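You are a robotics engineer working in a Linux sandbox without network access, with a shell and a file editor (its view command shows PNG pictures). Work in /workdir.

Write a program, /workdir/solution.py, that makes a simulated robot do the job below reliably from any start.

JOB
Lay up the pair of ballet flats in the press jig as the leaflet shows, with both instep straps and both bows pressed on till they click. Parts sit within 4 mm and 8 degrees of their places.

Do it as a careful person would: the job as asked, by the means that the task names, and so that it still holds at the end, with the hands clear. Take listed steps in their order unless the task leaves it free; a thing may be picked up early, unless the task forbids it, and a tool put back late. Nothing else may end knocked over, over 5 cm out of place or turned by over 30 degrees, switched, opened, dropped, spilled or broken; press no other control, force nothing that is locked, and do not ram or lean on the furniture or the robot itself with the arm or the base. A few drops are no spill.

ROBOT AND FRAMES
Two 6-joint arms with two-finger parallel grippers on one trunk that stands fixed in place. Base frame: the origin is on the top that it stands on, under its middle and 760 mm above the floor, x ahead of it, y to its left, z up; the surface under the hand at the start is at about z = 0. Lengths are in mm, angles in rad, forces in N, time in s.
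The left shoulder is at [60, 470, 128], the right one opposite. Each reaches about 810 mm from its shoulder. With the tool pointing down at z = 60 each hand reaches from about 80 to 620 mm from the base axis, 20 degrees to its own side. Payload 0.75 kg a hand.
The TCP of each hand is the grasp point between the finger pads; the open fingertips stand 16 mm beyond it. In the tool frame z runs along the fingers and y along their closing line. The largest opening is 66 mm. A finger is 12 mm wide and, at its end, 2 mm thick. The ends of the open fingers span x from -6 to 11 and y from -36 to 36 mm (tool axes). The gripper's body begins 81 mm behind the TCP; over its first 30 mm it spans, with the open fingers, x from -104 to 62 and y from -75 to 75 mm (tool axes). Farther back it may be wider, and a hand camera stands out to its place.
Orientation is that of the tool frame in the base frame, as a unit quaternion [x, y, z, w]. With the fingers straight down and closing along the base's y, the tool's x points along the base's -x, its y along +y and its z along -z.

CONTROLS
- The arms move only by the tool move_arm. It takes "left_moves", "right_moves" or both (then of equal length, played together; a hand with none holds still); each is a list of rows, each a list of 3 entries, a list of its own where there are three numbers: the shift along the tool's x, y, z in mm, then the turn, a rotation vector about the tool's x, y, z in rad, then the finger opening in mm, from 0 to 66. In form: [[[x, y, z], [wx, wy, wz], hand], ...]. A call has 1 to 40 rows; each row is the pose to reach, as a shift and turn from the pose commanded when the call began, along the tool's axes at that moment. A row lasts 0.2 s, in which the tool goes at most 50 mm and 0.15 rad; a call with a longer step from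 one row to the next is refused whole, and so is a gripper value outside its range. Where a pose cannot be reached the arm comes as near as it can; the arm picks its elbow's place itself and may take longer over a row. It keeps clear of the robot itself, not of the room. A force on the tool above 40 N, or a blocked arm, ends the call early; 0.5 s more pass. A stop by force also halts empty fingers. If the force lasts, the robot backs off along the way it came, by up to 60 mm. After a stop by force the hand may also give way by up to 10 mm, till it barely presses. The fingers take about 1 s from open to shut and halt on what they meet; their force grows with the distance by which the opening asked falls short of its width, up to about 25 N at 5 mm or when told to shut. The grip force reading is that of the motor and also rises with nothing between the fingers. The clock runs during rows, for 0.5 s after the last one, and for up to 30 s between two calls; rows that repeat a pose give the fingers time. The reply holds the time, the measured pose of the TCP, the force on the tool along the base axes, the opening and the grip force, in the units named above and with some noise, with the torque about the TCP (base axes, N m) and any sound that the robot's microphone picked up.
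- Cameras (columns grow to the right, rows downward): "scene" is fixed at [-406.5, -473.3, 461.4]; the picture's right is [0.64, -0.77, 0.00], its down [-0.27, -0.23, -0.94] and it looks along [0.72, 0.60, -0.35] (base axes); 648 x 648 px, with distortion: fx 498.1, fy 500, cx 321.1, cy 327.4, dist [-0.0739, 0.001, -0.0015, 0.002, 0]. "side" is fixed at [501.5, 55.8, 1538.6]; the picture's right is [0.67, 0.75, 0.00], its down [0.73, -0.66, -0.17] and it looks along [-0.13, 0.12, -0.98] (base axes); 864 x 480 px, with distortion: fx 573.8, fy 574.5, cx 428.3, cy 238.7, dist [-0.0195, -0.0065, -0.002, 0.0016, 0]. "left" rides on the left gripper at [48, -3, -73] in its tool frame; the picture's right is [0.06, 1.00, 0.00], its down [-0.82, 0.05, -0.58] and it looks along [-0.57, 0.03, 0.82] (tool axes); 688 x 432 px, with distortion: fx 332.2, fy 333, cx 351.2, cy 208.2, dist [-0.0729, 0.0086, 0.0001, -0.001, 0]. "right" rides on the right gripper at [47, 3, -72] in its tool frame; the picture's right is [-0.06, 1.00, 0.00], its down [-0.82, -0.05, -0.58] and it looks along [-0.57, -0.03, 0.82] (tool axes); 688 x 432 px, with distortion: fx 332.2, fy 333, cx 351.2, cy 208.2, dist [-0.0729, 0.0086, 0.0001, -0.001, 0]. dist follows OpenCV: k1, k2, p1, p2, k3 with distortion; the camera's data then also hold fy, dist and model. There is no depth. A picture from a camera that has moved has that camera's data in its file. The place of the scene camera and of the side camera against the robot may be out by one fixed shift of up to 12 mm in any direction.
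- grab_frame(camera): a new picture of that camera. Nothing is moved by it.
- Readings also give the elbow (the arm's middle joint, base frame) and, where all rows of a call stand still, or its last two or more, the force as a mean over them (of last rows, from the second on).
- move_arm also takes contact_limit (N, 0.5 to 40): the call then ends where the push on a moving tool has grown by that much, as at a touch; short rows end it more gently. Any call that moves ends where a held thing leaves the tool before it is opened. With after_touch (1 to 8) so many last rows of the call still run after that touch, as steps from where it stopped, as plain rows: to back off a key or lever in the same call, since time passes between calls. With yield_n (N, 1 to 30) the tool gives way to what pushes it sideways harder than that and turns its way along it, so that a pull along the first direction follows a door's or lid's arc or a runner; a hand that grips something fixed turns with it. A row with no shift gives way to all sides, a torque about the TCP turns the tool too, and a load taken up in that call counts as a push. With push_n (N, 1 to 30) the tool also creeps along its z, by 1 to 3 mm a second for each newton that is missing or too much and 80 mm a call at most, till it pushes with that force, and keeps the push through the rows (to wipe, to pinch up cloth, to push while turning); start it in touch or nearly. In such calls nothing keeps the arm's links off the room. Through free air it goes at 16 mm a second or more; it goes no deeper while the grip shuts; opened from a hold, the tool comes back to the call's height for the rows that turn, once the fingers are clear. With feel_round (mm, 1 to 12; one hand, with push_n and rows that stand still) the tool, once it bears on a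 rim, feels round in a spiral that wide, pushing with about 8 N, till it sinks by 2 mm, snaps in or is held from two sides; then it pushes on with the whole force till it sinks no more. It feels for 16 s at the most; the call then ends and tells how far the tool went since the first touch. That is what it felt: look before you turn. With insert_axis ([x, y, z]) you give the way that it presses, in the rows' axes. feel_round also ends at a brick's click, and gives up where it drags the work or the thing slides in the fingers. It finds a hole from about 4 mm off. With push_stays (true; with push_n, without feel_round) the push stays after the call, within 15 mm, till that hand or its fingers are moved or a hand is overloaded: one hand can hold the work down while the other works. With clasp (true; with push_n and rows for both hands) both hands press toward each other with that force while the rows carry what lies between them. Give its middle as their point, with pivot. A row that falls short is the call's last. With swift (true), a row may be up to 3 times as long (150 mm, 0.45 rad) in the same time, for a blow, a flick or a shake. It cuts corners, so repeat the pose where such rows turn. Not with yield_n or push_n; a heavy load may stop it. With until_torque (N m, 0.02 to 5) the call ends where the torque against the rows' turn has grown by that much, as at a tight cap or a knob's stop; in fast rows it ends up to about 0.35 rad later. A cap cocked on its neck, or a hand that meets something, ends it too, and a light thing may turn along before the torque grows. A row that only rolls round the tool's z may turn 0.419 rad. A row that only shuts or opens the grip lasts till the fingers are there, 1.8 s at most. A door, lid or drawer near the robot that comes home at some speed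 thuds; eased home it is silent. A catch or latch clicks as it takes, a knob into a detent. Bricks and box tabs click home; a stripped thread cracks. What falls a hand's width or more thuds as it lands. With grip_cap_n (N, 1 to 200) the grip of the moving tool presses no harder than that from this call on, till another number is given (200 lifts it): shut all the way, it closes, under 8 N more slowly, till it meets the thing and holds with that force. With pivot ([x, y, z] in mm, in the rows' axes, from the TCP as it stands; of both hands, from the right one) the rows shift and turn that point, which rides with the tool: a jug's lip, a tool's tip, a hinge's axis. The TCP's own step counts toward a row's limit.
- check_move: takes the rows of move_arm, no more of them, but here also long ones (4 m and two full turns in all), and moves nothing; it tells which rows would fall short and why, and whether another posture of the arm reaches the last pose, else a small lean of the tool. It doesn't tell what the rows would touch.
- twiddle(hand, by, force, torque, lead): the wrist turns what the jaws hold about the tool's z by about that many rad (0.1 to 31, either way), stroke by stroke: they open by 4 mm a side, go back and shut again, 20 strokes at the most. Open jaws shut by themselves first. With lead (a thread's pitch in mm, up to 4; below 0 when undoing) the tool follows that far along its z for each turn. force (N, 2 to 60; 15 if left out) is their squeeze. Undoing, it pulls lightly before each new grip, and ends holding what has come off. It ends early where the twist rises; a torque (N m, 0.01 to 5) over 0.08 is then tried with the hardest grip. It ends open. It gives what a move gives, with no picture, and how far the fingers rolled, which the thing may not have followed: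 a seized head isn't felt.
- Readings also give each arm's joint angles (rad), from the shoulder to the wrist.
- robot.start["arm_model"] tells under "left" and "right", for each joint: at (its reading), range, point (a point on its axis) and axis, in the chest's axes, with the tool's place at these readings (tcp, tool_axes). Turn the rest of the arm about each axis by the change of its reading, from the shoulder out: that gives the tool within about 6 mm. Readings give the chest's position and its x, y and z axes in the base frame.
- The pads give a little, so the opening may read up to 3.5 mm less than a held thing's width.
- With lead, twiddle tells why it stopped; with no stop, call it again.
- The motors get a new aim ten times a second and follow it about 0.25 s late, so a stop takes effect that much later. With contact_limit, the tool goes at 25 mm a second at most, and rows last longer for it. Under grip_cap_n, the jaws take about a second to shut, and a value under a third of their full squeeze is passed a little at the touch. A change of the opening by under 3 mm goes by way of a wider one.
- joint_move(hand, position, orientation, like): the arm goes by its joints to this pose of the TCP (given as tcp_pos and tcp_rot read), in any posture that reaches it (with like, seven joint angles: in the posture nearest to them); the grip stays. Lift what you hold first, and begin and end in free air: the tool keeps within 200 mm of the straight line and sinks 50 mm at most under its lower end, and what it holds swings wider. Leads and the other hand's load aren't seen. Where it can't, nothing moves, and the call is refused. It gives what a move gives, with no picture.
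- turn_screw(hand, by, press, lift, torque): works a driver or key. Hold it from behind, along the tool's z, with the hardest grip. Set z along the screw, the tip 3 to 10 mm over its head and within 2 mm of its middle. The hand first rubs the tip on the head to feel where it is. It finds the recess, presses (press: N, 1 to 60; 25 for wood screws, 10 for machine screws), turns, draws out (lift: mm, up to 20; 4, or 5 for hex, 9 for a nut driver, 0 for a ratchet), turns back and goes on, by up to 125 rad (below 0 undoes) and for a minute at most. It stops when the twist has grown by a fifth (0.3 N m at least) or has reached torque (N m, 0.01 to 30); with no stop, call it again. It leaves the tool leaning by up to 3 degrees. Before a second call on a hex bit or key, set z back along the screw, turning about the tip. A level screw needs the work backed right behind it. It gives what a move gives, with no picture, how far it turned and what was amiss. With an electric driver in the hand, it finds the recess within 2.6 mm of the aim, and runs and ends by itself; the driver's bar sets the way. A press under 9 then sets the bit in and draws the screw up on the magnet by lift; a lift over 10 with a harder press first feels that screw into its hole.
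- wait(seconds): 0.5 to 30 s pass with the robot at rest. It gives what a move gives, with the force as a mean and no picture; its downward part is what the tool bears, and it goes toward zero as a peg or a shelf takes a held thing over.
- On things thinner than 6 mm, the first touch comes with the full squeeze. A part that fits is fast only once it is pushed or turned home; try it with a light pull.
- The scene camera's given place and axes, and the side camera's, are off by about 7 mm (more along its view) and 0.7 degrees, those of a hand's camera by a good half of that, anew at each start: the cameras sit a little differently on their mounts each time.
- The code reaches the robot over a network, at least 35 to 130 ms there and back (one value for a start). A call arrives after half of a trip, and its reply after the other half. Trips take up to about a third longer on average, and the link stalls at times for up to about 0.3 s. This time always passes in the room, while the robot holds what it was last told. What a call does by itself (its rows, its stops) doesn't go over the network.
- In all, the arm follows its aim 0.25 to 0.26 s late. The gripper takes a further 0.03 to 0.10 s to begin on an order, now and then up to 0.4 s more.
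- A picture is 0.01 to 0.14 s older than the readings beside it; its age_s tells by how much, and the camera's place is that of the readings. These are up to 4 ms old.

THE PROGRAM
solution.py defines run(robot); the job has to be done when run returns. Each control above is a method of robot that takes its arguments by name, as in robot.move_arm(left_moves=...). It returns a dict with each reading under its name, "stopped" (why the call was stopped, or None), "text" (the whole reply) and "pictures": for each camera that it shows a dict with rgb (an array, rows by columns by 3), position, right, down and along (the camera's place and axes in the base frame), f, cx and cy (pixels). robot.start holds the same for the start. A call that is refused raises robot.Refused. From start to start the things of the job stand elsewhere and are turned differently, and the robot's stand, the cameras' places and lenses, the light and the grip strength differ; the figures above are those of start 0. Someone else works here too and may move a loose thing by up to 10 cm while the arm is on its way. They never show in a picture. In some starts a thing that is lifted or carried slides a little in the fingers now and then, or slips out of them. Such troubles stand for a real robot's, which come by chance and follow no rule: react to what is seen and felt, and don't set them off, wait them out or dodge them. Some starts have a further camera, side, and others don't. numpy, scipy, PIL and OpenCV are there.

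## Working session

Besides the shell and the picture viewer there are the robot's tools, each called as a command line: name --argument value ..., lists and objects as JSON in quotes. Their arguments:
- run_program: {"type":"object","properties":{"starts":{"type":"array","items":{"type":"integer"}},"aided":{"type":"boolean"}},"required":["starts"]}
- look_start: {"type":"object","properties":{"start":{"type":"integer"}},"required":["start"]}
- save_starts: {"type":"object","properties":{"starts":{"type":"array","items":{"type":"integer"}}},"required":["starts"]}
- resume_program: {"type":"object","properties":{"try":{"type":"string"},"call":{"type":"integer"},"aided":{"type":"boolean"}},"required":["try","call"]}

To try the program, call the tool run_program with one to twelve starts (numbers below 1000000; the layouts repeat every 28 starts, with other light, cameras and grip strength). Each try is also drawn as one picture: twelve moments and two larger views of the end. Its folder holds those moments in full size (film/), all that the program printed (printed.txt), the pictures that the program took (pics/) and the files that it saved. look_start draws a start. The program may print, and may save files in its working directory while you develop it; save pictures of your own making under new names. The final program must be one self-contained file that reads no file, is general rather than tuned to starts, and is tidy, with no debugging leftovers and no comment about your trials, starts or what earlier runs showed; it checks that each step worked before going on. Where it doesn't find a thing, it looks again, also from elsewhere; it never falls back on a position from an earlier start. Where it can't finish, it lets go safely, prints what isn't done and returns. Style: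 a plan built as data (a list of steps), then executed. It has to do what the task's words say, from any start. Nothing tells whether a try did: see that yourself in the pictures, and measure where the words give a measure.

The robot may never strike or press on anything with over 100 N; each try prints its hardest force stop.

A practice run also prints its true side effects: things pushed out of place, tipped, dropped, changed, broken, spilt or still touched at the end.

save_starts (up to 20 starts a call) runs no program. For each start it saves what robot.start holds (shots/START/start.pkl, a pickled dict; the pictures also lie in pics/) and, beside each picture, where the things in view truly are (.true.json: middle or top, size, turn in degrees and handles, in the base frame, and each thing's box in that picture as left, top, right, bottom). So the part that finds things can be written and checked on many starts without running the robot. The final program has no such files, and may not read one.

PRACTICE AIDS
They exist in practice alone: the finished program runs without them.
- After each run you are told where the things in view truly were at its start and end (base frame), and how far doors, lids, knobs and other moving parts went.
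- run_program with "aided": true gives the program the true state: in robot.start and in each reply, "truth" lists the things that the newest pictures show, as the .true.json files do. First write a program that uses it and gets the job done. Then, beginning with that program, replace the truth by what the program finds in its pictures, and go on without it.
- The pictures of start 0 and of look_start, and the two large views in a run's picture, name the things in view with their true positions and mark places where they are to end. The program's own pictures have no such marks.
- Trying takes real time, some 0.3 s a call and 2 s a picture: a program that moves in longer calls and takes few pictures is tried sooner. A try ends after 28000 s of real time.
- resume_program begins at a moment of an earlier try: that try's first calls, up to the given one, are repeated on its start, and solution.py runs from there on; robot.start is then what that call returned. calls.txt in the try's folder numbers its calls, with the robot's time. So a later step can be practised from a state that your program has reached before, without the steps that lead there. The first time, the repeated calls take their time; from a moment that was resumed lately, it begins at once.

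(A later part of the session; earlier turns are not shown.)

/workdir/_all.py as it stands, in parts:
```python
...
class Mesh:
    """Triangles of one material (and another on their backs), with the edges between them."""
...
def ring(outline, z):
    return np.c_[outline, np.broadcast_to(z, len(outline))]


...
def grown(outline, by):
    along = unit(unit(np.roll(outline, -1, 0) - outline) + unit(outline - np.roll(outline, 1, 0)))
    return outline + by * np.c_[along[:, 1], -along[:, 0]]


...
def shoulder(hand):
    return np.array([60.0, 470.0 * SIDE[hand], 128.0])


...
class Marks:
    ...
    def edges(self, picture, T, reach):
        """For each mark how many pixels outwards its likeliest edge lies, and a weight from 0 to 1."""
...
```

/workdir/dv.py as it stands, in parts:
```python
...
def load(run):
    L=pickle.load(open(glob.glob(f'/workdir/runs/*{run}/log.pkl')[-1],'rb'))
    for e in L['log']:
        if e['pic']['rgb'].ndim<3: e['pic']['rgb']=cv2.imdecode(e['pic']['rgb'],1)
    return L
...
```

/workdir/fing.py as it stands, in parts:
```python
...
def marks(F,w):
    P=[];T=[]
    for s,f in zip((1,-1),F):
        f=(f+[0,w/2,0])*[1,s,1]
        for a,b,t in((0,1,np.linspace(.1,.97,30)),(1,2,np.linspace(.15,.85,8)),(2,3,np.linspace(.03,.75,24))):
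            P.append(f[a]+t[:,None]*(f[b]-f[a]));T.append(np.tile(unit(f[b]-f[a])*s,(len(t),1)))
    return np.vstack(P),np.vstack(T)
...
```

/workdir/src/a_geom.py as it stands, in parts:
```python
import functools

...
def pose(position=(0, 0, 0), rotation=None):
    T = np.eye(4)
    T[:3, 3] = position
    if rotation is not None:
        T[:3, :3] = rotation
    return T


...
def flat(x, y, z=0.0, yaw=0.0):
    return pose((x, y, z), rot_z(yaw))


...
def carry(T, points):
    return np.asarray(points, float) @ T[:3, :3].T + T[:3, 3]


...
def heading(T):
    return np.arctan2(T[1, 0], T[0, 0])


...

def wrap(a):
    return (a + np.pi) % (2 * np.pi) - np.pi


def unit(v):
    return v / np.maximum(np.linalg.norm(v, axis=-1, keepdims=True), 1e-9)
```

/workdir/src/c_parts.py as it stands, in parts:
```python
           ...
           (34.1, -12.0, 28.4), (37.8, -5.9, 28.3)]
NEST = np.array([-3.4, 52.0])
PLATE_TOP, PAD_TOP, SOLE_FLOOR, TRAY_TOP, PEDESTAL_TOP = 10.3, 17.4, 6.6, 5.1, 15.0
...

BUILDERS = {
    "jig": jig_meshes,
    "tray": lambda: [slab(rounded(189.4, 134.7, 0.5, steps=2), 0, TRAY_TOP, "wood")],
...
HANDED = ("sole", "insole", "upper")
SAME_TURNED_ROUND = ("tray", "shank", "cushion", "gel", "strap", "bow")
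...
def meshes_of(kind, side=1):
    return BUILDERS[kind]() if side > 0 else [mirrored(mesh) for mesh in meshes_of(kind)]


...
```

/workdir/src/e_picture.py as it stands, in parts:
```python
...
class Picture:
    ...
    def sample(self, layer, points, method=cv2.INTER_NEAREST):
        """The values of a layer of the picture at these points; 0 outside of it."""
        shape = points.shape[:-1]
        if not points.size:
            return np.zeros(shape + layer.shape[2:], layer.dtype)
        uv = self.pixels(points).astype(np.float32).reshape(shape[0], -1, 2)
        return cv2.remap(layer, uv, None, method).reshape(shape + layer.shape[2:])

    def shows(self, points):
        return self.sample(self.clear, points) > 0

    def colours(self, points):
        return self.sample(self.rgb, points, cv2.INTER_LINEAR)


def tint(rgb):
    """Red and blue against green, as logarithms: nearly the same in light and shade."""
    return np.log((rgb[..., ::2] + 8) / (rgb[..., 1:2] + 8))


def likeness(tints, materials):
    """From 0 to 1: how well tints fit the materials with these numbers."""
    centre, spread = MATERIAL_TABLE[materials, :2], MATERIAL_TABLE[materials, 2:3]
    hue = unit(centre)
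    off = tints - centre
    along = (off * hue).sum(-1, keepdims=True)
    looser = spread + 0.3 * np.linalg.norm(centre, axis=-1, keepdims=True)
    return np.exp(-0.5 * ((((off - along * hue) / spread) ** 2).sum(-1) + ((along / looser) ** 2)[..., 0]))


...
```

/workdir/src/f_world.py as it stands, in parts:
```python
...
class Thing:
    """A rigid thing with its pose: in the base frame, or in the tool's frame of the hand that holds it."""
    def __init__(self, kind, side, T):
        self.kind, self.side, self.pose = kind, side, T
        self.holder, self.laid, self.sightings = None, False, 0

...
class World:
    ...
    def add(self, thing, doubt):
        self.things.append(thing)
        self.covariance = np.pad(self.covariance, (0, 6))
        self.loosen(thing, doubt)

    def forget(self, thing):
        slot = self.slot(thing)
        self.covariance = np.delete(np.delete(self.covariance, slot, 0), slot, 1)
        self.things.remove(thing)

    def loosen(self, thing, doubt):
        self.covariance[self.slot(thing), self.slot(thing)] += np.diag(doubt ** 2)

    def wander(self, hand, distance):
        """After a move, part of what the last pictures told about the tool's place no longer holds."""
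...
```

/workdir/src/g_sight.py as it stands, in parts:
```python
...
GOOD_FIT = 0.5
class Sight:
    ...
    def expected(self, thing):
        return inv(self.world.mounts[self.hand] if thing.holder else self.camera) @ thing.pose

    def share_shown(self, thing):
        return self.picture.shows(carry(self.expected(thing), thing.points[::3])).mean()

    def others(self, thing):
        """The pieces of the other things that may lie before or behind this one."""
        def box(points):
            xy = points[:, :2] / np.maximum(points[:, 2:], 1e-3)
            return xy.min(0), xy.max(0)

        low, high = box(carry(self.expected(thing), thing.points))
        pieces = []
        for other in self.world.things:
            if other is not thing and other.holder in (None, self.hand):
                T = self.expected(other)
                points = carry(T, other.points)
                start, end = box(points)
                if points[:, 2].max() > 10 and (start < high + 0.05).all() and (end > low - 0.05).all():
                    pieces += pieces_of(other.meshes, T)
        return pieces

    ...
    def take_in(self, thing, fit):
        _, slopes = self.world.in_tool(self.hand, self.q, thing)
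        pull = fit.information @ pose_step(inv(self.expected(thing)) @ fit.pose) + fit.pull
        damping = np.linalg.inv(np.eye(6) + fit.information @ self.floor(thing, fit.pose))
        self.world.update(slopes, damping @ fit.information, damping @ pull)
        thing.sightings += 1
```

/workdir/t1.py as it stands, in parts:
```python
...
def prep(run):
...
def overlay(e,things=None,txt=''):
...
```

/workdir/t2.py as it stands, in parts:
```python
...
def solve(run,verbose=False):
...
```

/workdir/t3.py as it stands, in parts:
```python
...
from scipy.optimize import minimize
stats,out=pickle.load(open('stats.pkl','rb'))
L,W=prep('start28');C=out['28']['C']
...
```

View /workdir/v/a.png

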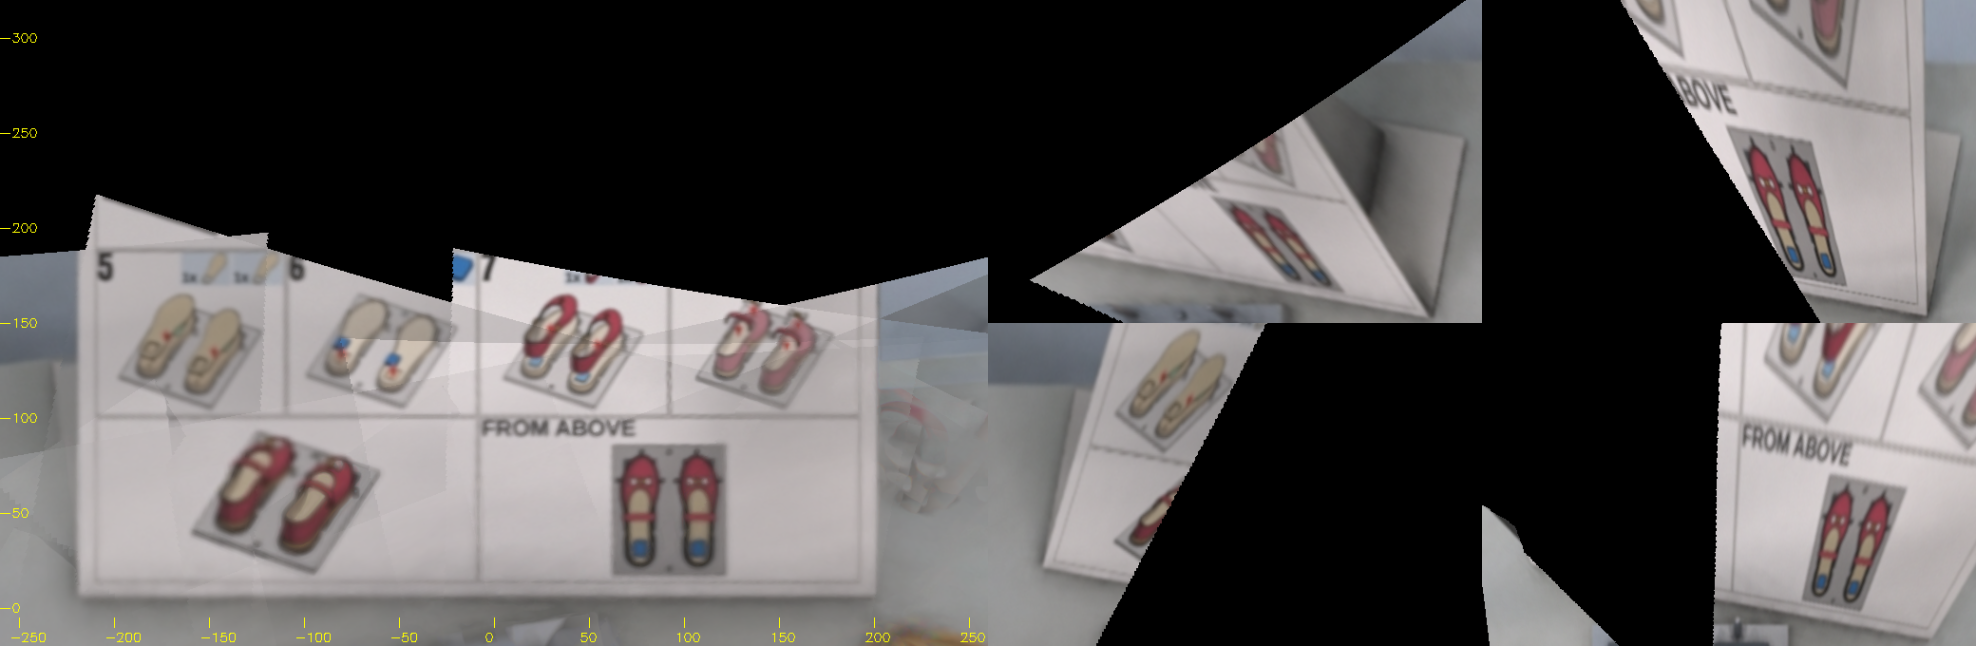

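```bash
cd /workdir; cat > src/b_colours.py <<'E'


# ---------------------------------------------------------------- materials

# Red and blue against green with their spread, and the brightness against the bench with its spread; all logarithms.
MATERIALS = {
    "bench": (0.00, 0.00, 0.10, 0.00, 0.40),
    "plate": (-0.01, 0.05, 0.10, -0.20, 0.30),
    "rubber": (-0.06, 0.08, 0.10, -0.60, 0.20),
    "finger": (0.02, 0.04, 0.12, -1.60, 0.40),
    "paper": (0.03, 0.01, 0.10, 0.15, 0.30),
    "print": (0.02, 0.02, 0.14, -0.30, 0.30),
    "heel": (0.38, -0.27, 0.11, -0.90, 0.35),
    "sole": (0.20, -0.31, 0.09, -0.20, 0.40),
    "pocket": (0.21, -0.32, 0.11, -0.55, 0.40),
    "wood": (0.22, -0.30, 0.09, -0.30, 0.40),
    "steel": (-0.03, 0.05, 0.13, -0.50, 0.25),
    "cushion": (-0.45, -0.22, 0.12, -0.25, 0.40),
    "insole": (0.075, -0.10, 0.07, 0.12, 0.30),
    "window": (0.22, -0.29, 0.16, -0.50, 0.40),
    "gel": (-0.73, 0.41, 0.18, -0.30, 0.40),
    "pink": (0.74, 0.20, 0.16, -0.55, 0.55),
    "lining": (0.21, -0.12, 0.16, -0.80, 0.40),
    "piping": (0.16, 0.03, 0.14, 0.15, 0.30),
    "gold": (0.26, -0.80, 0.22, -0.65, 0.60),
    "ribbon": (0.02, 0.01, 0.08, 0.15, 0.15),
}
MATERIAL_NUMBER = {name: number for number, name in enumerate(MATERIALS)}
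MATERIAL_TABLE = np.array(list(MATERIALS.values()))
E
python3 - <<'E'
s=open('/workdir/src/c_parts.py').read()
s=s.replace('''BUILDERS = {
    "jig": jig_meshes,''','''def on_leaflet(points):
    """Points of the sheet, given to the right of its middle and up from its foot, in the easel's frame."""
    right, up = np.asarray(points, float).T
    return np.c_[up * np.sin(LEAFLET_LEAN), -right, up * np.cos(LEAFLET_LEAN)]


def leaflet_meshes():
    def sheet(corners, material, forward):
        return Mesh(on_leaflet(corners) - [forward, 0, 0], [(0, 1, 2), (0, 2, 3)], material)

    return [sheet([(-210, 6), (210, 6), (210, 303), (-210, 303)], "paper", 0),
            sheet([(70.5, 18), (130.5, 18), (130.5, 86), (70.5, 86)], "print", 0.1),
            sheet([(-150, 41), (-87, 19), (-52, 73), (-115, 93)], "print", 0.1)]


BUILDERS = {
    "jig": jig_meshes,
    "leaflet": leaflet_meshes,''')
s=s.replace('''NEST = np''','''LEAFLET_LEAN = 0.53
LEAFLET_SHOES = [(-128, 48), (-108, 78), (-118, 68), (-94, 37), (-74, 68), (-84, 57), (85, 73), (116, 73), (44, 160), (69, 152)]
INSOLE_ON_TRAY = np.array([-5.0, -37.0])
NEST = np''')
open('/workdir/src/c_parts.py','w').write(s)
s=open('/workdir/src/e_picture.py').read()
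s=s.replace('''def likeness(tints, materials):
    """From 0 to 1: how well tints fit the materials with these numbers."""
    centre, spread = MATERIAL_TABLE[materials, :2], MATERIAL_TABLE[materials, 2:3]''','''def likeness(tints, materials, slack=1.0):
    """From 0 to 1: how well tints fit the materials with these numbers."""
    centre, spread = MATERIAL_TABLE[materials, :2], slack * MATERIAL_TABLE[materials, 2:3]''')
s=s.replace("looser = spread + 0.3 * np.linalg.norm(centre, axis=-1, keepdims=True)","looser = spread + 0.3 * slack * np.linalg.norm(centre, axis=-1, keepdims=True)")
s=s.replace('''        return self.sample(self.rgb, points, cv2.INTER_LINEAR)
''','''        return self.sample(self.rgb, points, cv2.INTER_LINEAR)

    def layer(self, material):
        """From 0 to 1: how much each pixel looks like the material."""
        number, rgb = MATERIAL_NUMBER[material], cv2.blur(self.rgb, (2, 2))
        levels = np.linspace(-1.5, 1.5, 301)
        table = np.float32(likeness(np.stack(np.meshgrid(levels, levels), -1), number, 0.45))
        alike = cv2.remap(table, (tint(rgb) + 1.5) * 100, None, cv2.INTER_NEAREST)
        brightness, slack = MATERIALS[material][3:]
        off = (np.log((rgb[..., 0] + rgb[..., 1] + rgb[..., 2] + 24) / float(self.bench.sum() + 24)) - brightness) / slack
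        return np.minimum(1.6 * alike * np.exp(-0.125 * (off * off) ** 2), 1) * self.clear
''')
open('/workdir/src/e_picture.py','w').write(s)
E
cat > src/h_finding.py <<'E'


# ---------------------------------------------------------------- finding things in a picture

# For each kind: the material that betrays it, the height at which it is kept, the turns (degrees) that its colour
# alone cannot tell apart, and the kinds that show the same colour.
Looks = collections.namedtuple("Looks", "material height turns alike")
LOOKS = {
    "insole": Looks("insole", PEDESTAL_TOP, (0, 180), ()),
    "upper": Looks("pink", 0, (0, 180), ()),
    "sole": Looks("sole", 0, (0, 180), ("tray",)),
    "jig": Looks("rubber", 0, (0, 180), ()),
    "leaflet": Looks("pink", 0, (0,), ("upper",)),
    "heel": Looks("heel", 0, (0, 60, 120, 180, 240, 300), ("upper",)),
    "cushion": Looks("cushion", PEDESTAL_TOP, (0, 90), ()),
    "gel": Looks("gel", PEDESTAL_TOP, (0, 45, 90, 135), ()),
    "shank": Looks("steel", PEDESTAL_TOP, (0,), ("jig",)),
    "strap": Looks("pink", 0, (0,), ("upper",)),
    "bow": Looks("gold", 0, (0, 30, 60, 90, 120, 150), ("upper", "strap")),
}
LARGE_KINDS, SMALL_KINDS = tuple(LOOKS)[:4], tuple(LOOKS)[5:]


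def on_work_area(points):
    x, y = points[..., 0], np.abs(points[..., 1])
    from_shoulder = np.hypot(x - shoulder("left")[0], y - shoulder("left")[1])
    return (x > -90) & (from_shoulder < 720) & (from_shoulder > 95) & (np.hypot(x, y) > 55)


@functools.lru_cache(None)
def probes_of(kind):
    """Points that show the kind's material, and points round them that do not, each with the side it is seen from."""
    if kind == "leaflet":
        inside = on_leaflet([(u + du, v + dv) for u, v in LEAFLET_SHOES for du, dv in ((0, 0), (2, 3), (-2, -3))])
        outside = on_leaflet([(u, v) for u in (-160, -50, -10, 30, 60, 141, 170) for v in (25, 50, 75, 100)])
        return [(points, np.tile([-1.0, 0, 0.6], (len(points), 1))) for points in (inside, outside)]
    meshes = [mesh for mesh in meshes_of(kind) if mesh.material == LOOKS[kind].material]
    corners = np.vstack([mesh.points[mesh.faces] for mesh in meshes])
    normals = np.cross(corners[:, 1] - corners[:, 0], corners[:, 2] - corners[:, 0])
    area = np.linalg.norm(normals, axis=1) * (unit(normals)[:, 2] > -0.3)
    dice = np.random.default_rng(0)
    face = np.searchsorted(np.cumsum(area), (np.arange(60) + 0.5) / 60 * area.sum())
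    inside = (dice.dirichlet(np.ones(3), 60)[..., None] * corners[face]).sum(1), unit(normals[face])
    plan = np.zeros((300, 300), np.uint8)
    for triangle in corners:
        cv2.fillConvexPoly(plan, np.int32(triangle[:, :2].round() + 150), 1)
    margin = int(np.clip(np.sqrt(plan.sum()) / 10, 3, 7))
    plan = cv2.dilate(plan, cv2.getStructuringElement(cv2.MORPH_ELLIPSE, (2 * margin + 1,) * 2))
    border = np.vstack(cv2.findContours(plan, cv2.RETR_EXTERNAL, cv2.CHAIN_APPROX_NONE)[0])[:, 0] - 150.0
    border = border[np.linspace(0, len(border), 36, endpoint=False).astype(int)]
    points = corners.reshape(-1, 3)
    distance = np.linalg.norm(border[:, None] - points[:, :2], axis=2)
    nearby = distance < distance.min(1, keepdims=True) + 5
    outward = ring(unit(grown(border, -1) - border), 0)
    outside = np.vstack([ring(border, np.where(nearby, points[:, 2], np.inf).min(1)),
                         ring(border, np.where(nearby, points[:, 2], 0).max(1))])
    return inside, (outside, np.vstack([outward, -outward]) + [0, 0, 0.2])


def colour_scores(picture, layer, camera, kind, places, height):
    """For places (x, y, turn): how much more the kind's material shows on the thing than round it."""
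    c, s, zero = np.cos(places[:, 2]), np.sin(places[:, 2]), np.zeros(len(places))
    turns = np.stack([c, -s, zero, s, c, zero, zero, zero, zero + 1], 1).reshape(-1, 3, 3)
    offsets = ring(places[:, :2], height) - camera[:3, 3]
    to_camera = np.float32(turns.transpose(0, 2, 1) @ camera[:3, :3])
    eyes = np.float32(-(offsets[:, None] @ turns))
    means, shares = [], []
    for points, normals in probes_of(kind):
        rays = np.float32(points) - eyes
        facing = (rays * np.float32(normals)).sum(2) < 0
        value, shown = np.moveaxis(picture.sample(layer, rays @ to_camera), 2, 0) * facing
        means.append(value.sum(1) / (shown.sum(1) + 1))
        shares.append(shown.sum(1) / (facing.sum(1) + 1e-6))
    return (means[0] - means[1]) * np.minimum(np.minimum(*shares) / 0.75, 1) ** 0.7


def colour_places(sight, kind, height, within):
    """Poses at which the colours of the picture would fit a thing of this kind, the best first."""
    picture, camera, dice, looks = sight.picture, sight.camera, sight.dice, LOOKS[kind]
    layer = picture.layer(looks.material)
    for thing in sight.world.things:
        if thing.kind in (kind, "leaflet") + looks.alike and thing.holder in (None, sight.hand):
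            layer[sight.cover(thing) > 0] = 0
    count, labels, boxes, _ = cv2.connectedComponentsWithStats(np.uint8(layer > 0.5))
    layer, anchors, found = np.dstack([layer, np.float32(picture.clear)]), probes_of(kind)[0][0], []
    breadth = np.ptp(anchors[:, :2], axis=0)
    for label in 1 + np.argsort(-boxes[1:, cv2.CC_STAT_AREA])[:12]:
        if boxes[label, cv2.CC_STAT_AREA] < 8:
            break
        pixels = np.argwhere(labels == label)[:, ::-1]
        rays = picture.rays(pixels[dice.integers(len(pixels), size=600)]) @ camera[:3, :3].T
        anchor, turn = anchors[dice.integers(len(anchors), size=600)], dice.uniform(-np.pi, np.pi, 600)
        depth = (height + anchor[:, 2] - camera[2, 3]) / np.minimum(rays[:, 2], -1e-3)
        if kind != "leaflet" and len(pixels) * (np.median(depth) / picture.focal) ** 2 < 0.06 * breadth.prod():
            continue
        spot = (camera[:3, 3] + rays * depth[:, None]) @ [1, 1j, 0] - anchor @ [1, 1j, 0] * np.exp(1j * turn)
        places = np.c_[spot.real, spot.imag, turn]
        places = places[within(places)]
        if len(places) < 20:
            continue
        jitter = np.array([0.12 * breadth.min() + 1] * 2 + [0.15])
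        for _ in range(4):
            scores = colour_scores(picture, layer, camera, kind, places, height)
            best = np.argsort(-scores)[:16]
            top, score = places[best], scores[best[0]]
            if score < 0.15:
                break
            places, jitter = np.vstack([top, np.repeat(top, 14, 0) + dice.normal(size=(224, 3)) * jitter]), 0.55 * jitter
        if score > 0.35:
            found.append((score, flat(top[0, 0], top[0, 1], height, top[0, 2])))
    return [T for _, T in sorted(found, key=lambda entry: -entry[0])]


def best_variant(sight, kind, T, doubt):
    """Of the ways in which a thing of this kind could lie at T, the one whose edges fit best; with its fit."""
    world, tries = sight.world, []
    for side in (1, -1) if kind in HANDED else (1,):
        for turn in LOOKS[kind].turns:
            thing = Thing(kind, side, T @ flat(0, 0, 0, np.radians(turn)))
            world.add(thing, doubt)
            tries.append((thing, sight.fit(thing)))
            world.forget(thing)
    return max(tries, key=lambda entry: entry[1].quality)


def discover(sight, kind, within=on_work_area, astray=False):
    """Adds the things of this kind that the picture shows and the world does not know yet; returns them."""
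    world, new = sight.world, []
    large = kind not in SMALL_KINDS
    doubt = spread(8 if large else 4, 8 if astray else 0.4, 0.08 if astray else 0.004, 0.08 if large else 0.22)
    for T in colour_places(sight, kind, 6.0 if astray else LOOKS[kind].height, within)[:3]:
        if any(thing.kind == kind and not thing.holder and gap(thing.pose, T) < (45 if large else 22) for thing in world.things):
            continue
        thing, fit = best_variant(sight, kind, T, doubt)
        if fit.quality > GOOD_FIT and fit.count > (60 if large else 14):
            world.add(thing, doubt)
            sight.take_in(thing, fit)
            new.append(thing)
            if kind == "insole" and not astray:
                find_tray(sight, thing)
    return new


def find_tray(sight, insole):
    tray = Thing("tray", 1, insole.pose @ flat(*-INSOLE_ON_TRAY * [1, insole.side], -PEDESTAL_TOP))
    sight.world.add(tray, spread(3, 0.4, 0.004, 0.02))
    fit = sight.fit(tray)
    if fit.quality > GOOD_FIT:
        sight.take_in(tray, fit)
    else:
        sight.world.forget(tray)
E
python3 - <<'E'
s=open('/workdir/src/a_geom.py').read()
s=s.replace('import functools','import collections\nimport functools')
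s=s.replace('''def wrap(a)''','''def gap(A, B):
    """How far apart two poses lie in plan."""
    return np.linalg.norm(A[:2, 3] - B[:2, 3])


def wrap(a)''')
open('/workdir/src/a_geom.py','w').write(s)
s=open('/workdir/src/g_sight.py').read()
s=s.replace('''    def others(self''','''    def cover(self, thing):
        """The pixels on which a thing should show, with a small margin."""
        mask = np.zeros_like(self.picture.clear)
        points = carry(self.expected(thing), thing.points)
        if thing.kind == "leaflet":
            points = np.linspace(points[:4], np.roll(points[:4], 1, 0), 20).reshape(-1, 3)
        points = points[points[:, 2] > 10]
        if len(points) > 2:
            cv2.fillConvexPoly(mask, cv2.convexHull(np.int32(self.picture.pixels(points).round())), 1)
        return cv2.dilate(mask, np.ones((5, 5)))

    def others(self''')
s=s.replace("return self.picture.shows(carry(self.expected(thing), thing.points[::3])).mean()","return self.picture.shows(carry(self.expected(thing), thing.points)).mean()")
s+='''        thing.quality = max(thing.quality, fit.quality)

    def follow(self, thing, extra=None):
        """Looks for a thing where it is expected, or that much farther off, and takes in what is seen."""
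        fit = self.fit(thing) if extra is None else self.fit(thing, extra)
        if fit.quality < GOOD_FIT or fit.surprise > 30:
            return False
        if extra is not None:
            self.world.loosen(thing, extra)
        self.take_in(thing, fit)
        return True

    def follow_all(self, most=6):
        """Follows the loose things that show largest."""
        sizes = {thing: self.share_shown(thing) * np.ptp(thing.points[:, :2], axis=0).sum() / np.linalg.norm(self.expected(thing)[:3, 3])
                 for thing in self.world.things if not thing.holder and not thing.laid and self.share_shown(thing) > 0.25}
        return [thing for thing in sorted(sizes, key=sizes.get, reverse=True)[:most] if self.follow(thing)]
'''
open('/workdir/src/g_sight.py','w').write(s)
s=open('/workdir/src/f_world.py').read()
s=s.replace("self.holder, self.laid, self.sightings = None, False, 0","self.holder, self.laid, self.sightings, self.quality = None, False, 0, 0.0")
open('/workdir/src/f_world.py','w').write(s)
E
cat > t4.py <<'E'
from t1 import *
stats,out=pickle.load(open('stats.pkl','rb'))
def report(W,ref):
    left=list(W.things);msg=[]
    for k,s,T in ref:
        c=[t for t in left if t.kind==k and gap(t.pose,T)<30]
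        if not c: msg.append(f'MISS {k}{s}');continue
        t=c[0];left.remove(t);a=wrap(heading(t.pose)-heading(T))
        if k in SAME_TURNED_ROUND: a=wrap(2*a)/2
        if (k in HANDED and t.side!=s) or abs(a)>.15: msg.append(f'WRONG {k}{s} {t.side} {a:.2f} q{t.quality:.2f} n{t.sightings}')
    return msg+[f'{t.kind}({t.pose[0,3]:.0f},{t.pose[1,3]:.0f},{np.degrees(heading(t.pose)):.0f}) q{t.quality:.2f} n{t.sightings};' for t in left]
for run in sys.argv[1:]:
    L,W=prep('start'+run);t0=time.process_time()
    order=[2,1,0,3,4,5,6,13,14,15,12,11,16,17]
    for kinds in(LARGE_KINDS,('leaflet',),SMALL_KINDS):
      for i in order:
        e=L[i];S=e['S'];W.wander(e['cam'],1000)
        S.follow_all(20 if kinds!=('leaflet',) else 0)
        for k in kinds:
            if k=='leaflet' and any(t.kind==k for t in W.things): continue
            discover(S,k)
    print(run,'%.1fs'%(time.process_time()-t0),*report(W,out[run]['things']))
sheet([overlay(L[i],txt=str(i)) for i in(0,1,2,3,12,13,14,15,11)],3,'v/a.png',.95)
E
python3 t4.py 28 29 30 31 32 33 34 35 36 37
```

```text
28 14.3s WRONG bow1 1 0.16 q0.80 n4 MISS jig1 jig(372,211,-11) q0.51 n1; sole(309,-952,-175) q0.51 n2; sole(369,-1058,2) q0.57 n3; insole(705,196,-48) q0.54 n1; leaflet(473,157,-11) q0.95 n5; strap(577,-156,118) q0.93 n2; bow(514,-136,-165) q0.78 n3; shank(-29,409,-1) q0.82 n1; shank(134,217,76) q0.53 n3; shank(314,-263,-1) q0.59 n1; shank(147,298,80) q0.57 n2; shank(-88,-844,-90) q0.82 n1; shank(561,-831,-59) q0.65 n1; shank(129,-554,-136) q0.60 n1; shank(27,-567,137) q0.50 n1; shank(180,-1045,90) q0.63 n1; shank(720,346,174) q0.87 n1; shank(533,365,-17) q0.63 n1; shank(485,750,-13) q0.62 n1; shank(156,532,134) q0.63 n2; shank(227,180,89) q0.59 n2; shank(560,-150,143) q0.51 n1; shank(334,125,179) q0.80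 n1; shank(-84,293,-91) q0.56 n1; shank(32,381,135) q0.54 n1; shank(132,558,-46) q0.56 n1; shank(85,571,-1) q0.63 n1;
29 12.4s MISS heel1 MISS sole1 MISS shank1 MISS cushion1 MISS insole1 MISS tray1 MISS gel1 MISS upper1 MISS strap1 MISS bow1 sole(378,-1019,4) q0.57 n2; insole(293,467,4) q0.98 n10; tray(295,504,4) q0.92 n10; upper(271,279,7) q0.73 n8; sole(279,378,0) q0.83 n10; leaflet(443,107,-5) q0.93 n4; strap(169,-282,-86) q0.93 n4; shank(447,-106,17) q0.80 n2; shank(258,-42,-6) q0.71 n1; shank(-58,20,-77) q0.52 n1; shank(154,-505,-133) q0.56 n2; shank(169,-287,-175) q0.67 n1; shank(170,-461,-93) q0.56 n1; cushion(279,546,4) q0.98 n4; gel(217,542,5) q0.99 n4; shank(354,552,4) q0.99 n4; strap(362,631,155) q0.98 n3; heel(466,440,43) q0.99 n3; shank(125,538,-44) q0.57 n2; shank(259,232,-178) q0.60 n2; shank(139,493,-88) q0.61 n1; shank(51,-335,-178) q0.89 n1; shank(224,231,2) q0.57 n2; bow(430,588,-40) q0.71 n1;
30 12.5s WRONG bow1 1 0.34 q0.79 n4 sole(307,-1138,-5) q0.65 n2; leaflet(475,38,9) q0.92 n3; shank(527,-170,22) q0.56 n1; shank(276,-263,-142) q0.53 n2; shank(131,-94,-90) q0.58 n2; shank(461,60,-82) q0.86 n2; shank(225,-272,6) q0.76 n2; bow(427,-446,9) q0.80 n3; shank(-38,55,75) q0.55 n1; shank(165,-282,-167) q0.85 n1; shank(145,111,99) q0.53 n1; shank(295,-501,178) q0.77 n2; strap(543,-498,-143) q0.82 n1; shank(136,-520,-136) q0.58 n1; shank(156,130,-79) q0.53 n1; shank(-84,571,89) q0.51 n1;
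31 16.6s MISS upper-1 MISS jig1 upper(337,26,-6) q0.80 n3; jig(368,194,-4) q0.71 n2; sole(330,-951,-1) q0.60 n4; shank(-68,-67,86) q0.57 n1; strap(402,-349,-176) q0.94 n4; bow(470,-132,-6) q0.81 n1; shank(74,35,100) q0.50 n1; shank(488,136,-97) q0.62 n1; shank(535,-853,-64) q0.64 n1; shank(124,-549,41) q0.60 n1; shank(323,-564,2) q0.50 n1; shank(-7,-533,131) q0.55 n1; shank(492,87,-31) q0.57 n1; shank(331,305,-1) q0.59 n2; shank(186,602,173) q0.67 n1; shank(133,553,-47) q0.73 n2; heel(113,-200,177) q0.99 n2; cushion(300,-231,177) q0.91 n1; shank(64,1,-75) q0.59 n1; shank(-45,-28,-76) q0.57 n1; shank(229,164,53) q0.59 n1; shank(50,373,-179) q0.67 n1; shank(56,1177,-1) q0.51 n1; shank(63,574,-2) q0.81 n2; shank(359,684,175) q0.82 n1;
32 12.3s sole(342,-1150,1) q0.53 n2; leaflet(504,68,-1) q0.93 n4; shank(488,-189,-39) q0.54 n1; strap(499,-180,52) q0.97 n3; shank(360,-475,-167) q0.53 n1; shank(58,-31,57) q0.51 n1; shank(388,203,-153) q0.61 n1; bow(541,-413,16) q0.74 n2; shank(-36,37,74) q0.53 n1; shank(125,386,-139) q0.86 n1; shank(192,-288,-11) q0.65 n1; shank(298,-483,177) q0.60 n2; shank(141,-525,-136) q0.70 n1; shank(263,-737,174) q0.52 n1; shank(19,-567,180) q0.57 n1; shank(517,-158,136) q0.52 n1; shank(538,448,-62) q0.50 n1; shank(363,100,-2) q0.79 n3; shank(411,353,88) q0.53 n1; shank(121,-390,-47) q0.91 n1; shank(173,87,112) q0.57 n1; shank(111,-372,-45) q0.86 n1; shank(142,124,-60) q0.60 n1; shank(-30,-49,103) q0.51 n1;
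33 14.7s WRONG gel1 1 -1.51 q0.69 n2 WRONG bow1 1 -0.46 q0.78 n2 sole(370,-945,3) q0.52 n2; sole(380,-1064,3) q0.58 n3; insole(680,298,-29) q0.55 n2; shank(319,-107,-152) q0.66 n2; strap(444,-89,-98) q0.96 n4; bow(462,-269,43) q0.75 n2; shank(105,372,44) q0.88 n1; shank(261,-116,178) q0.61 n1; shank(-42,33,75) q0.53 n1; shank(396,-638,-8) q0.50 n1; shank(209,-118,180) q0.91 n1; shank(406,-309,77) q0.65 n2; shank(569,-830,-60) q0.63 n1; shank(65,-585,178) q0.54 n1; shank(-95,36,-89) q0.56 n1; strap(514,284,-134) q0.59 n2; shank(198,223,-89) q0.62 n3; shank(595,243,-119) q0.87 n1; shank(491,332,65) q0.67 n2; shank(282,414,9) q0.55 n1; shank(348,305,1) q0.71 n1; shank(113,545,-44) q0.51 n1; shank(-46,1179,180) q0.51 n1;
34 12.1s WRONG sole1 -1 0.03 q0.95 n14 WRONG bow1 1 -0.33 q0.87 n3 sole(371,-1029,4) q0.53 n2; sole(356,-1154,-165) q0.51 n2; leaflet(499,-20,3) q0.87 n2; strap(612,-372,34) q0.87 n2; bow(509,-397,6) q0.75 n3; shank(142,-402,-44) q0.54 n1; shank(251,-284,180) q0.80 n2; shank(-49,17,98) q0.50 n1; shank(392,-104,-179) q0.85 n1; shank(268,-225,-1) q0.58 n2; shank(345,-453,-173) q0.53 n1; shank(-83,-801,91) q0.75 n1; shank(85,-575,2) q0.57 n1; shank(429,-45,-74) q0.59 n1; shank(36,-39,94) q0.58 n1; shank(270,173,9) q0.52 n2; shank(298,118,-178) q0.76 n1; shank(163,436,94) q0.54 n1; shank(511,1023,90) q0.64 n1; shank(304,459,5) q0.69 n2; shank(230,-110,-4) q0.86 n1; shank(110,382,-132) q0.60 n1; shank(43,304,-155) q0.53 n1; shank(108,555,137) q0.60 n1; shank(449,1043,-89) q0.66 n1; shank(-52,985,-178) q0.55 n1; shank(28,567,2) q0.72 n1;
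35 13.0s WRONG cushion1 1 1.57 q0.60 n4 sole(355,-1017,4) q0.52 n2; sole(331,-1143,-4) q0.56 n2; leaflet(488,31,1) q0.91 n3; shank(349,-463,13) q0.81 n3; shank(162,-444,-88) q0.51 n1; strap(517,-245,-90) q0.94 n1; bow(449,-410,-171) q0.72 n3; shank(144,-397,-45) q0.56 n1; shank(135,-235,-80) q0.69 n2; shank(165,-39,-98) q0.52 n1; shank(263,-283,178) q0.71 n1; shank(126,-175,-89) q0.77 n2; shank(148,-511,46) q0.53 n2; shank(404,-286,-128) q0.52 n1; shank(-39,37,56) q0.53 n1; shank(197,73,91) q0.78 n1; shank(153,428,44) q0.65 n1; shank(310,498,-2) q0.55 n2; shank(-35,-370,-169) q0.59 n1; shank(39,381,180) q0.56 n1; shank(-44,-30,-75) q0.52 n1; shank(362,124,0) q0.79 n1; shank(38,1005,-0) q0.50 n1; shank(118,564,-45) q0.53 n1; shank(493,1028,90) q0.64 n1; shank(-25,1006,-0) q0.59 n1; shank(78,583,0) q0.64 n1;
36 13.3s sole(372,-1039,3) q0.58 n4; sole(344,-1163,-2) q0.55 n2; insole(705,263,-31) q0.57 n1; leaflet(480,159,4) q0.93 n3; bow(578,-263,41) q0.93 n3; shank(363,-370,179) q0.78 n2; strap(285,-49,-130) q0.96 n3; shank(73,-109,-108) q0.73 n1; shank(393,-302,87) q0.77 n1; shank(156,-519,-134) q0.51 n1; shank(-84,-800,91) q0.71 n1; shank(577,-943,117) q0.74 n1; shank(511,374,-3) q0.52 n1; shank(145,525,-44) q0.60 n1; shank(307,216,-179) q0.71 n2; shank(115,558,-45) q0.77 n2; shank(489,370,-20) q0.71 n1; shank(293,569,-3) q0.58 n2; shank(122,402,-134) q0.62 n1; shank(252,311,7) q0.86 n2; shank(13,382,134) q0.52 n1; shank(59,-64,179) q0.55 n1; shank(45,575,-180) q0.72 n2; shank(-71,533,1) q0.61 n1;
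37 12.4s WRONG gel1 1 -1.53 q0.61 n1 MISS jig1 jig(376,103,180) q0.51 n4; leaflet(484,82,4) q0.90 n4; shank(118,-205,15) q0.55 n2; shank(174,-458,-89) q0.56 n1; strap(120,-195,-70) q0.99 n5; bow(509,-344,-4) q0.82 n4; shank(152,-404,-45) q0.60 n1; shank(240,-8,179) q0.83 n1; shank(411,-85,-151) q0.54 n1; shank(246,-186,166) q0.59 n1; shank(354,-844,180) q0.81 n4; shank(319,-843,-0) q0.80 n2; shank(289,348,-135) q0.51 n1; shank(717,269,173) q0.53 n1; shank(394,453,178) q0.66 n1; shank(301,213,-180) q0.71 n1; shank(158,527,135) q0.75 n1; shank(159,163,122) q0.52 n1; shank(-88,248,90) q0.74 n1; shank(53,369,-1) q0.72 n1; shank(89,572,-0) q0.75 n1; shank(369,598,5) q0.67 n1; shank(-88,557,-90) q0.51 n1;
```

```bash
cd /workdir; cat > t5.py <<'E'
from t2 import *
st={};N=list(MATERIALS)
for run in map(str,range(28,38)):
    L,W=solve(run)
    for e in L:
        for t,f in e.get('fits',[]):
            if f.quality<.45: continue
            pic=e['S'].picture;off,w=f.marks.edges(pic,f.pose,2);d=np.linalg.norm(f.pose[:3,3])
            q=np.minimum(w/.4,1)*np.exp(-.5*(off/.9)**2)
            for i,o,a,b in zip(f.marks.inner,f.marks.outer,off,q): st.setdefault((t.kind,N[i],N[o]),[]).append((a,b,d))
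for k in sorted(st):
    a=np.array(st[k])
    if len(a)>300:
        n=a[:,2]<330;g=a[:,1]>.2
        print(*k,len(a),'q near %.2f far %.2f'%(a[n,1].mean() if n.any() else 0,a[~n,1].mean()),'off near %.2f far %.2f'%(np.median(a[n&g,0]) if n.any() else 0,np.median(a[~n&g,0])))
E
python3 t5.py 2>&1 | grep -v -i warn
```

```text
bow ribbon bench 669 q near 0.00 far 0.70 off near 0.00 far -0.08
cushion cushion bench 364 q near 0.94 far 0.94 off near -0.01 far -0.01
cushion cushion wood 3496 q near 0.93 far 0.96 off near -0.03 far -0.03
gel gel bench 341 q near 0.98 far 0.97 off near -0.05 far -0.04
gel gel wood 1624 q near 0.95 far 0.90 off near -0.03 far -0.05
heel heel bench 4835 q near 0.95 far 0.96 off near 0.01 far 0.01
insole insole bench 2532 q near 0.91 far 0.96 off near -0.01 far -0.02
insole insole wood 9909 q near 0.92 far 0.96 off near -0.03 far 0.00
insole window insole 3299 q near 0.92 far 0.93 off near -0.03 far -0.07
jig plate bench 6208 q near 0.80 far 0.70 off near 0.01 far -0.04
jig rubber plate 13368 q near 0.81 far 0.79 off near 0.06 far 0.05
shank steel wood 2858 q near 0.95 far 0.92 off near -0.01 far 0.04
sole pocket sole 8264 q near 0.96 far 0.89 off near 0.06 far 0.07
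sole sole bench 10540 q near 0.80 far 0.78 off near 0.01 far -0.08
strap pink bench 1334 q near 0.90 far 0.91 off near 0.03 far 0.02
tray insole bench 488 q near 0.63 far 0.59 off near -0.69 far -0.77
tray wood bench 11257 q near 0.92 far 0.87 off near 0.01 far 0.02
upper bench lining 1080 q near 0.48 far 0.80 off near 1.00 far 0.07
upper bench pink 1794 q near 0.37 far 0.66 off near 0.79 far 0.07
upper gold bench 501 q near 0.56 far 0.48 off near -0.04 far -0.04
upper gold pink 983 q near 0.75 far 0.72 off near -0.01 far 0.05
upper lining bench 2813 q near 0.24 far 0.62 off near 0.73 far -0.25
upper lining pink 321 q near 0.00 far 0.76 off near 0.00 far -0.11
upper lining piping 663 q near 0.80 far 0.86 off near -0.29 far -0.08
upper pink bench 7805 q near 0.72 far 0.69 off near -0.08 far -0.17
upper pink lining 800 q near 0.47 far 0.72 off near 0.99 far -0.12
upper pink piping 785 q near 0.73 far 0.79 off near -0.27 far -0.08
upper piping bench 3763 q near 0.71 far 0.60 off near 0.19 far 0.30
upper piping lining 2064 q near 0.80 far 0.81 off near -0.01 far -0.06
upper piping pink 2875 q near 0.78 far 0.77 off near 0.05 far -0.06
```

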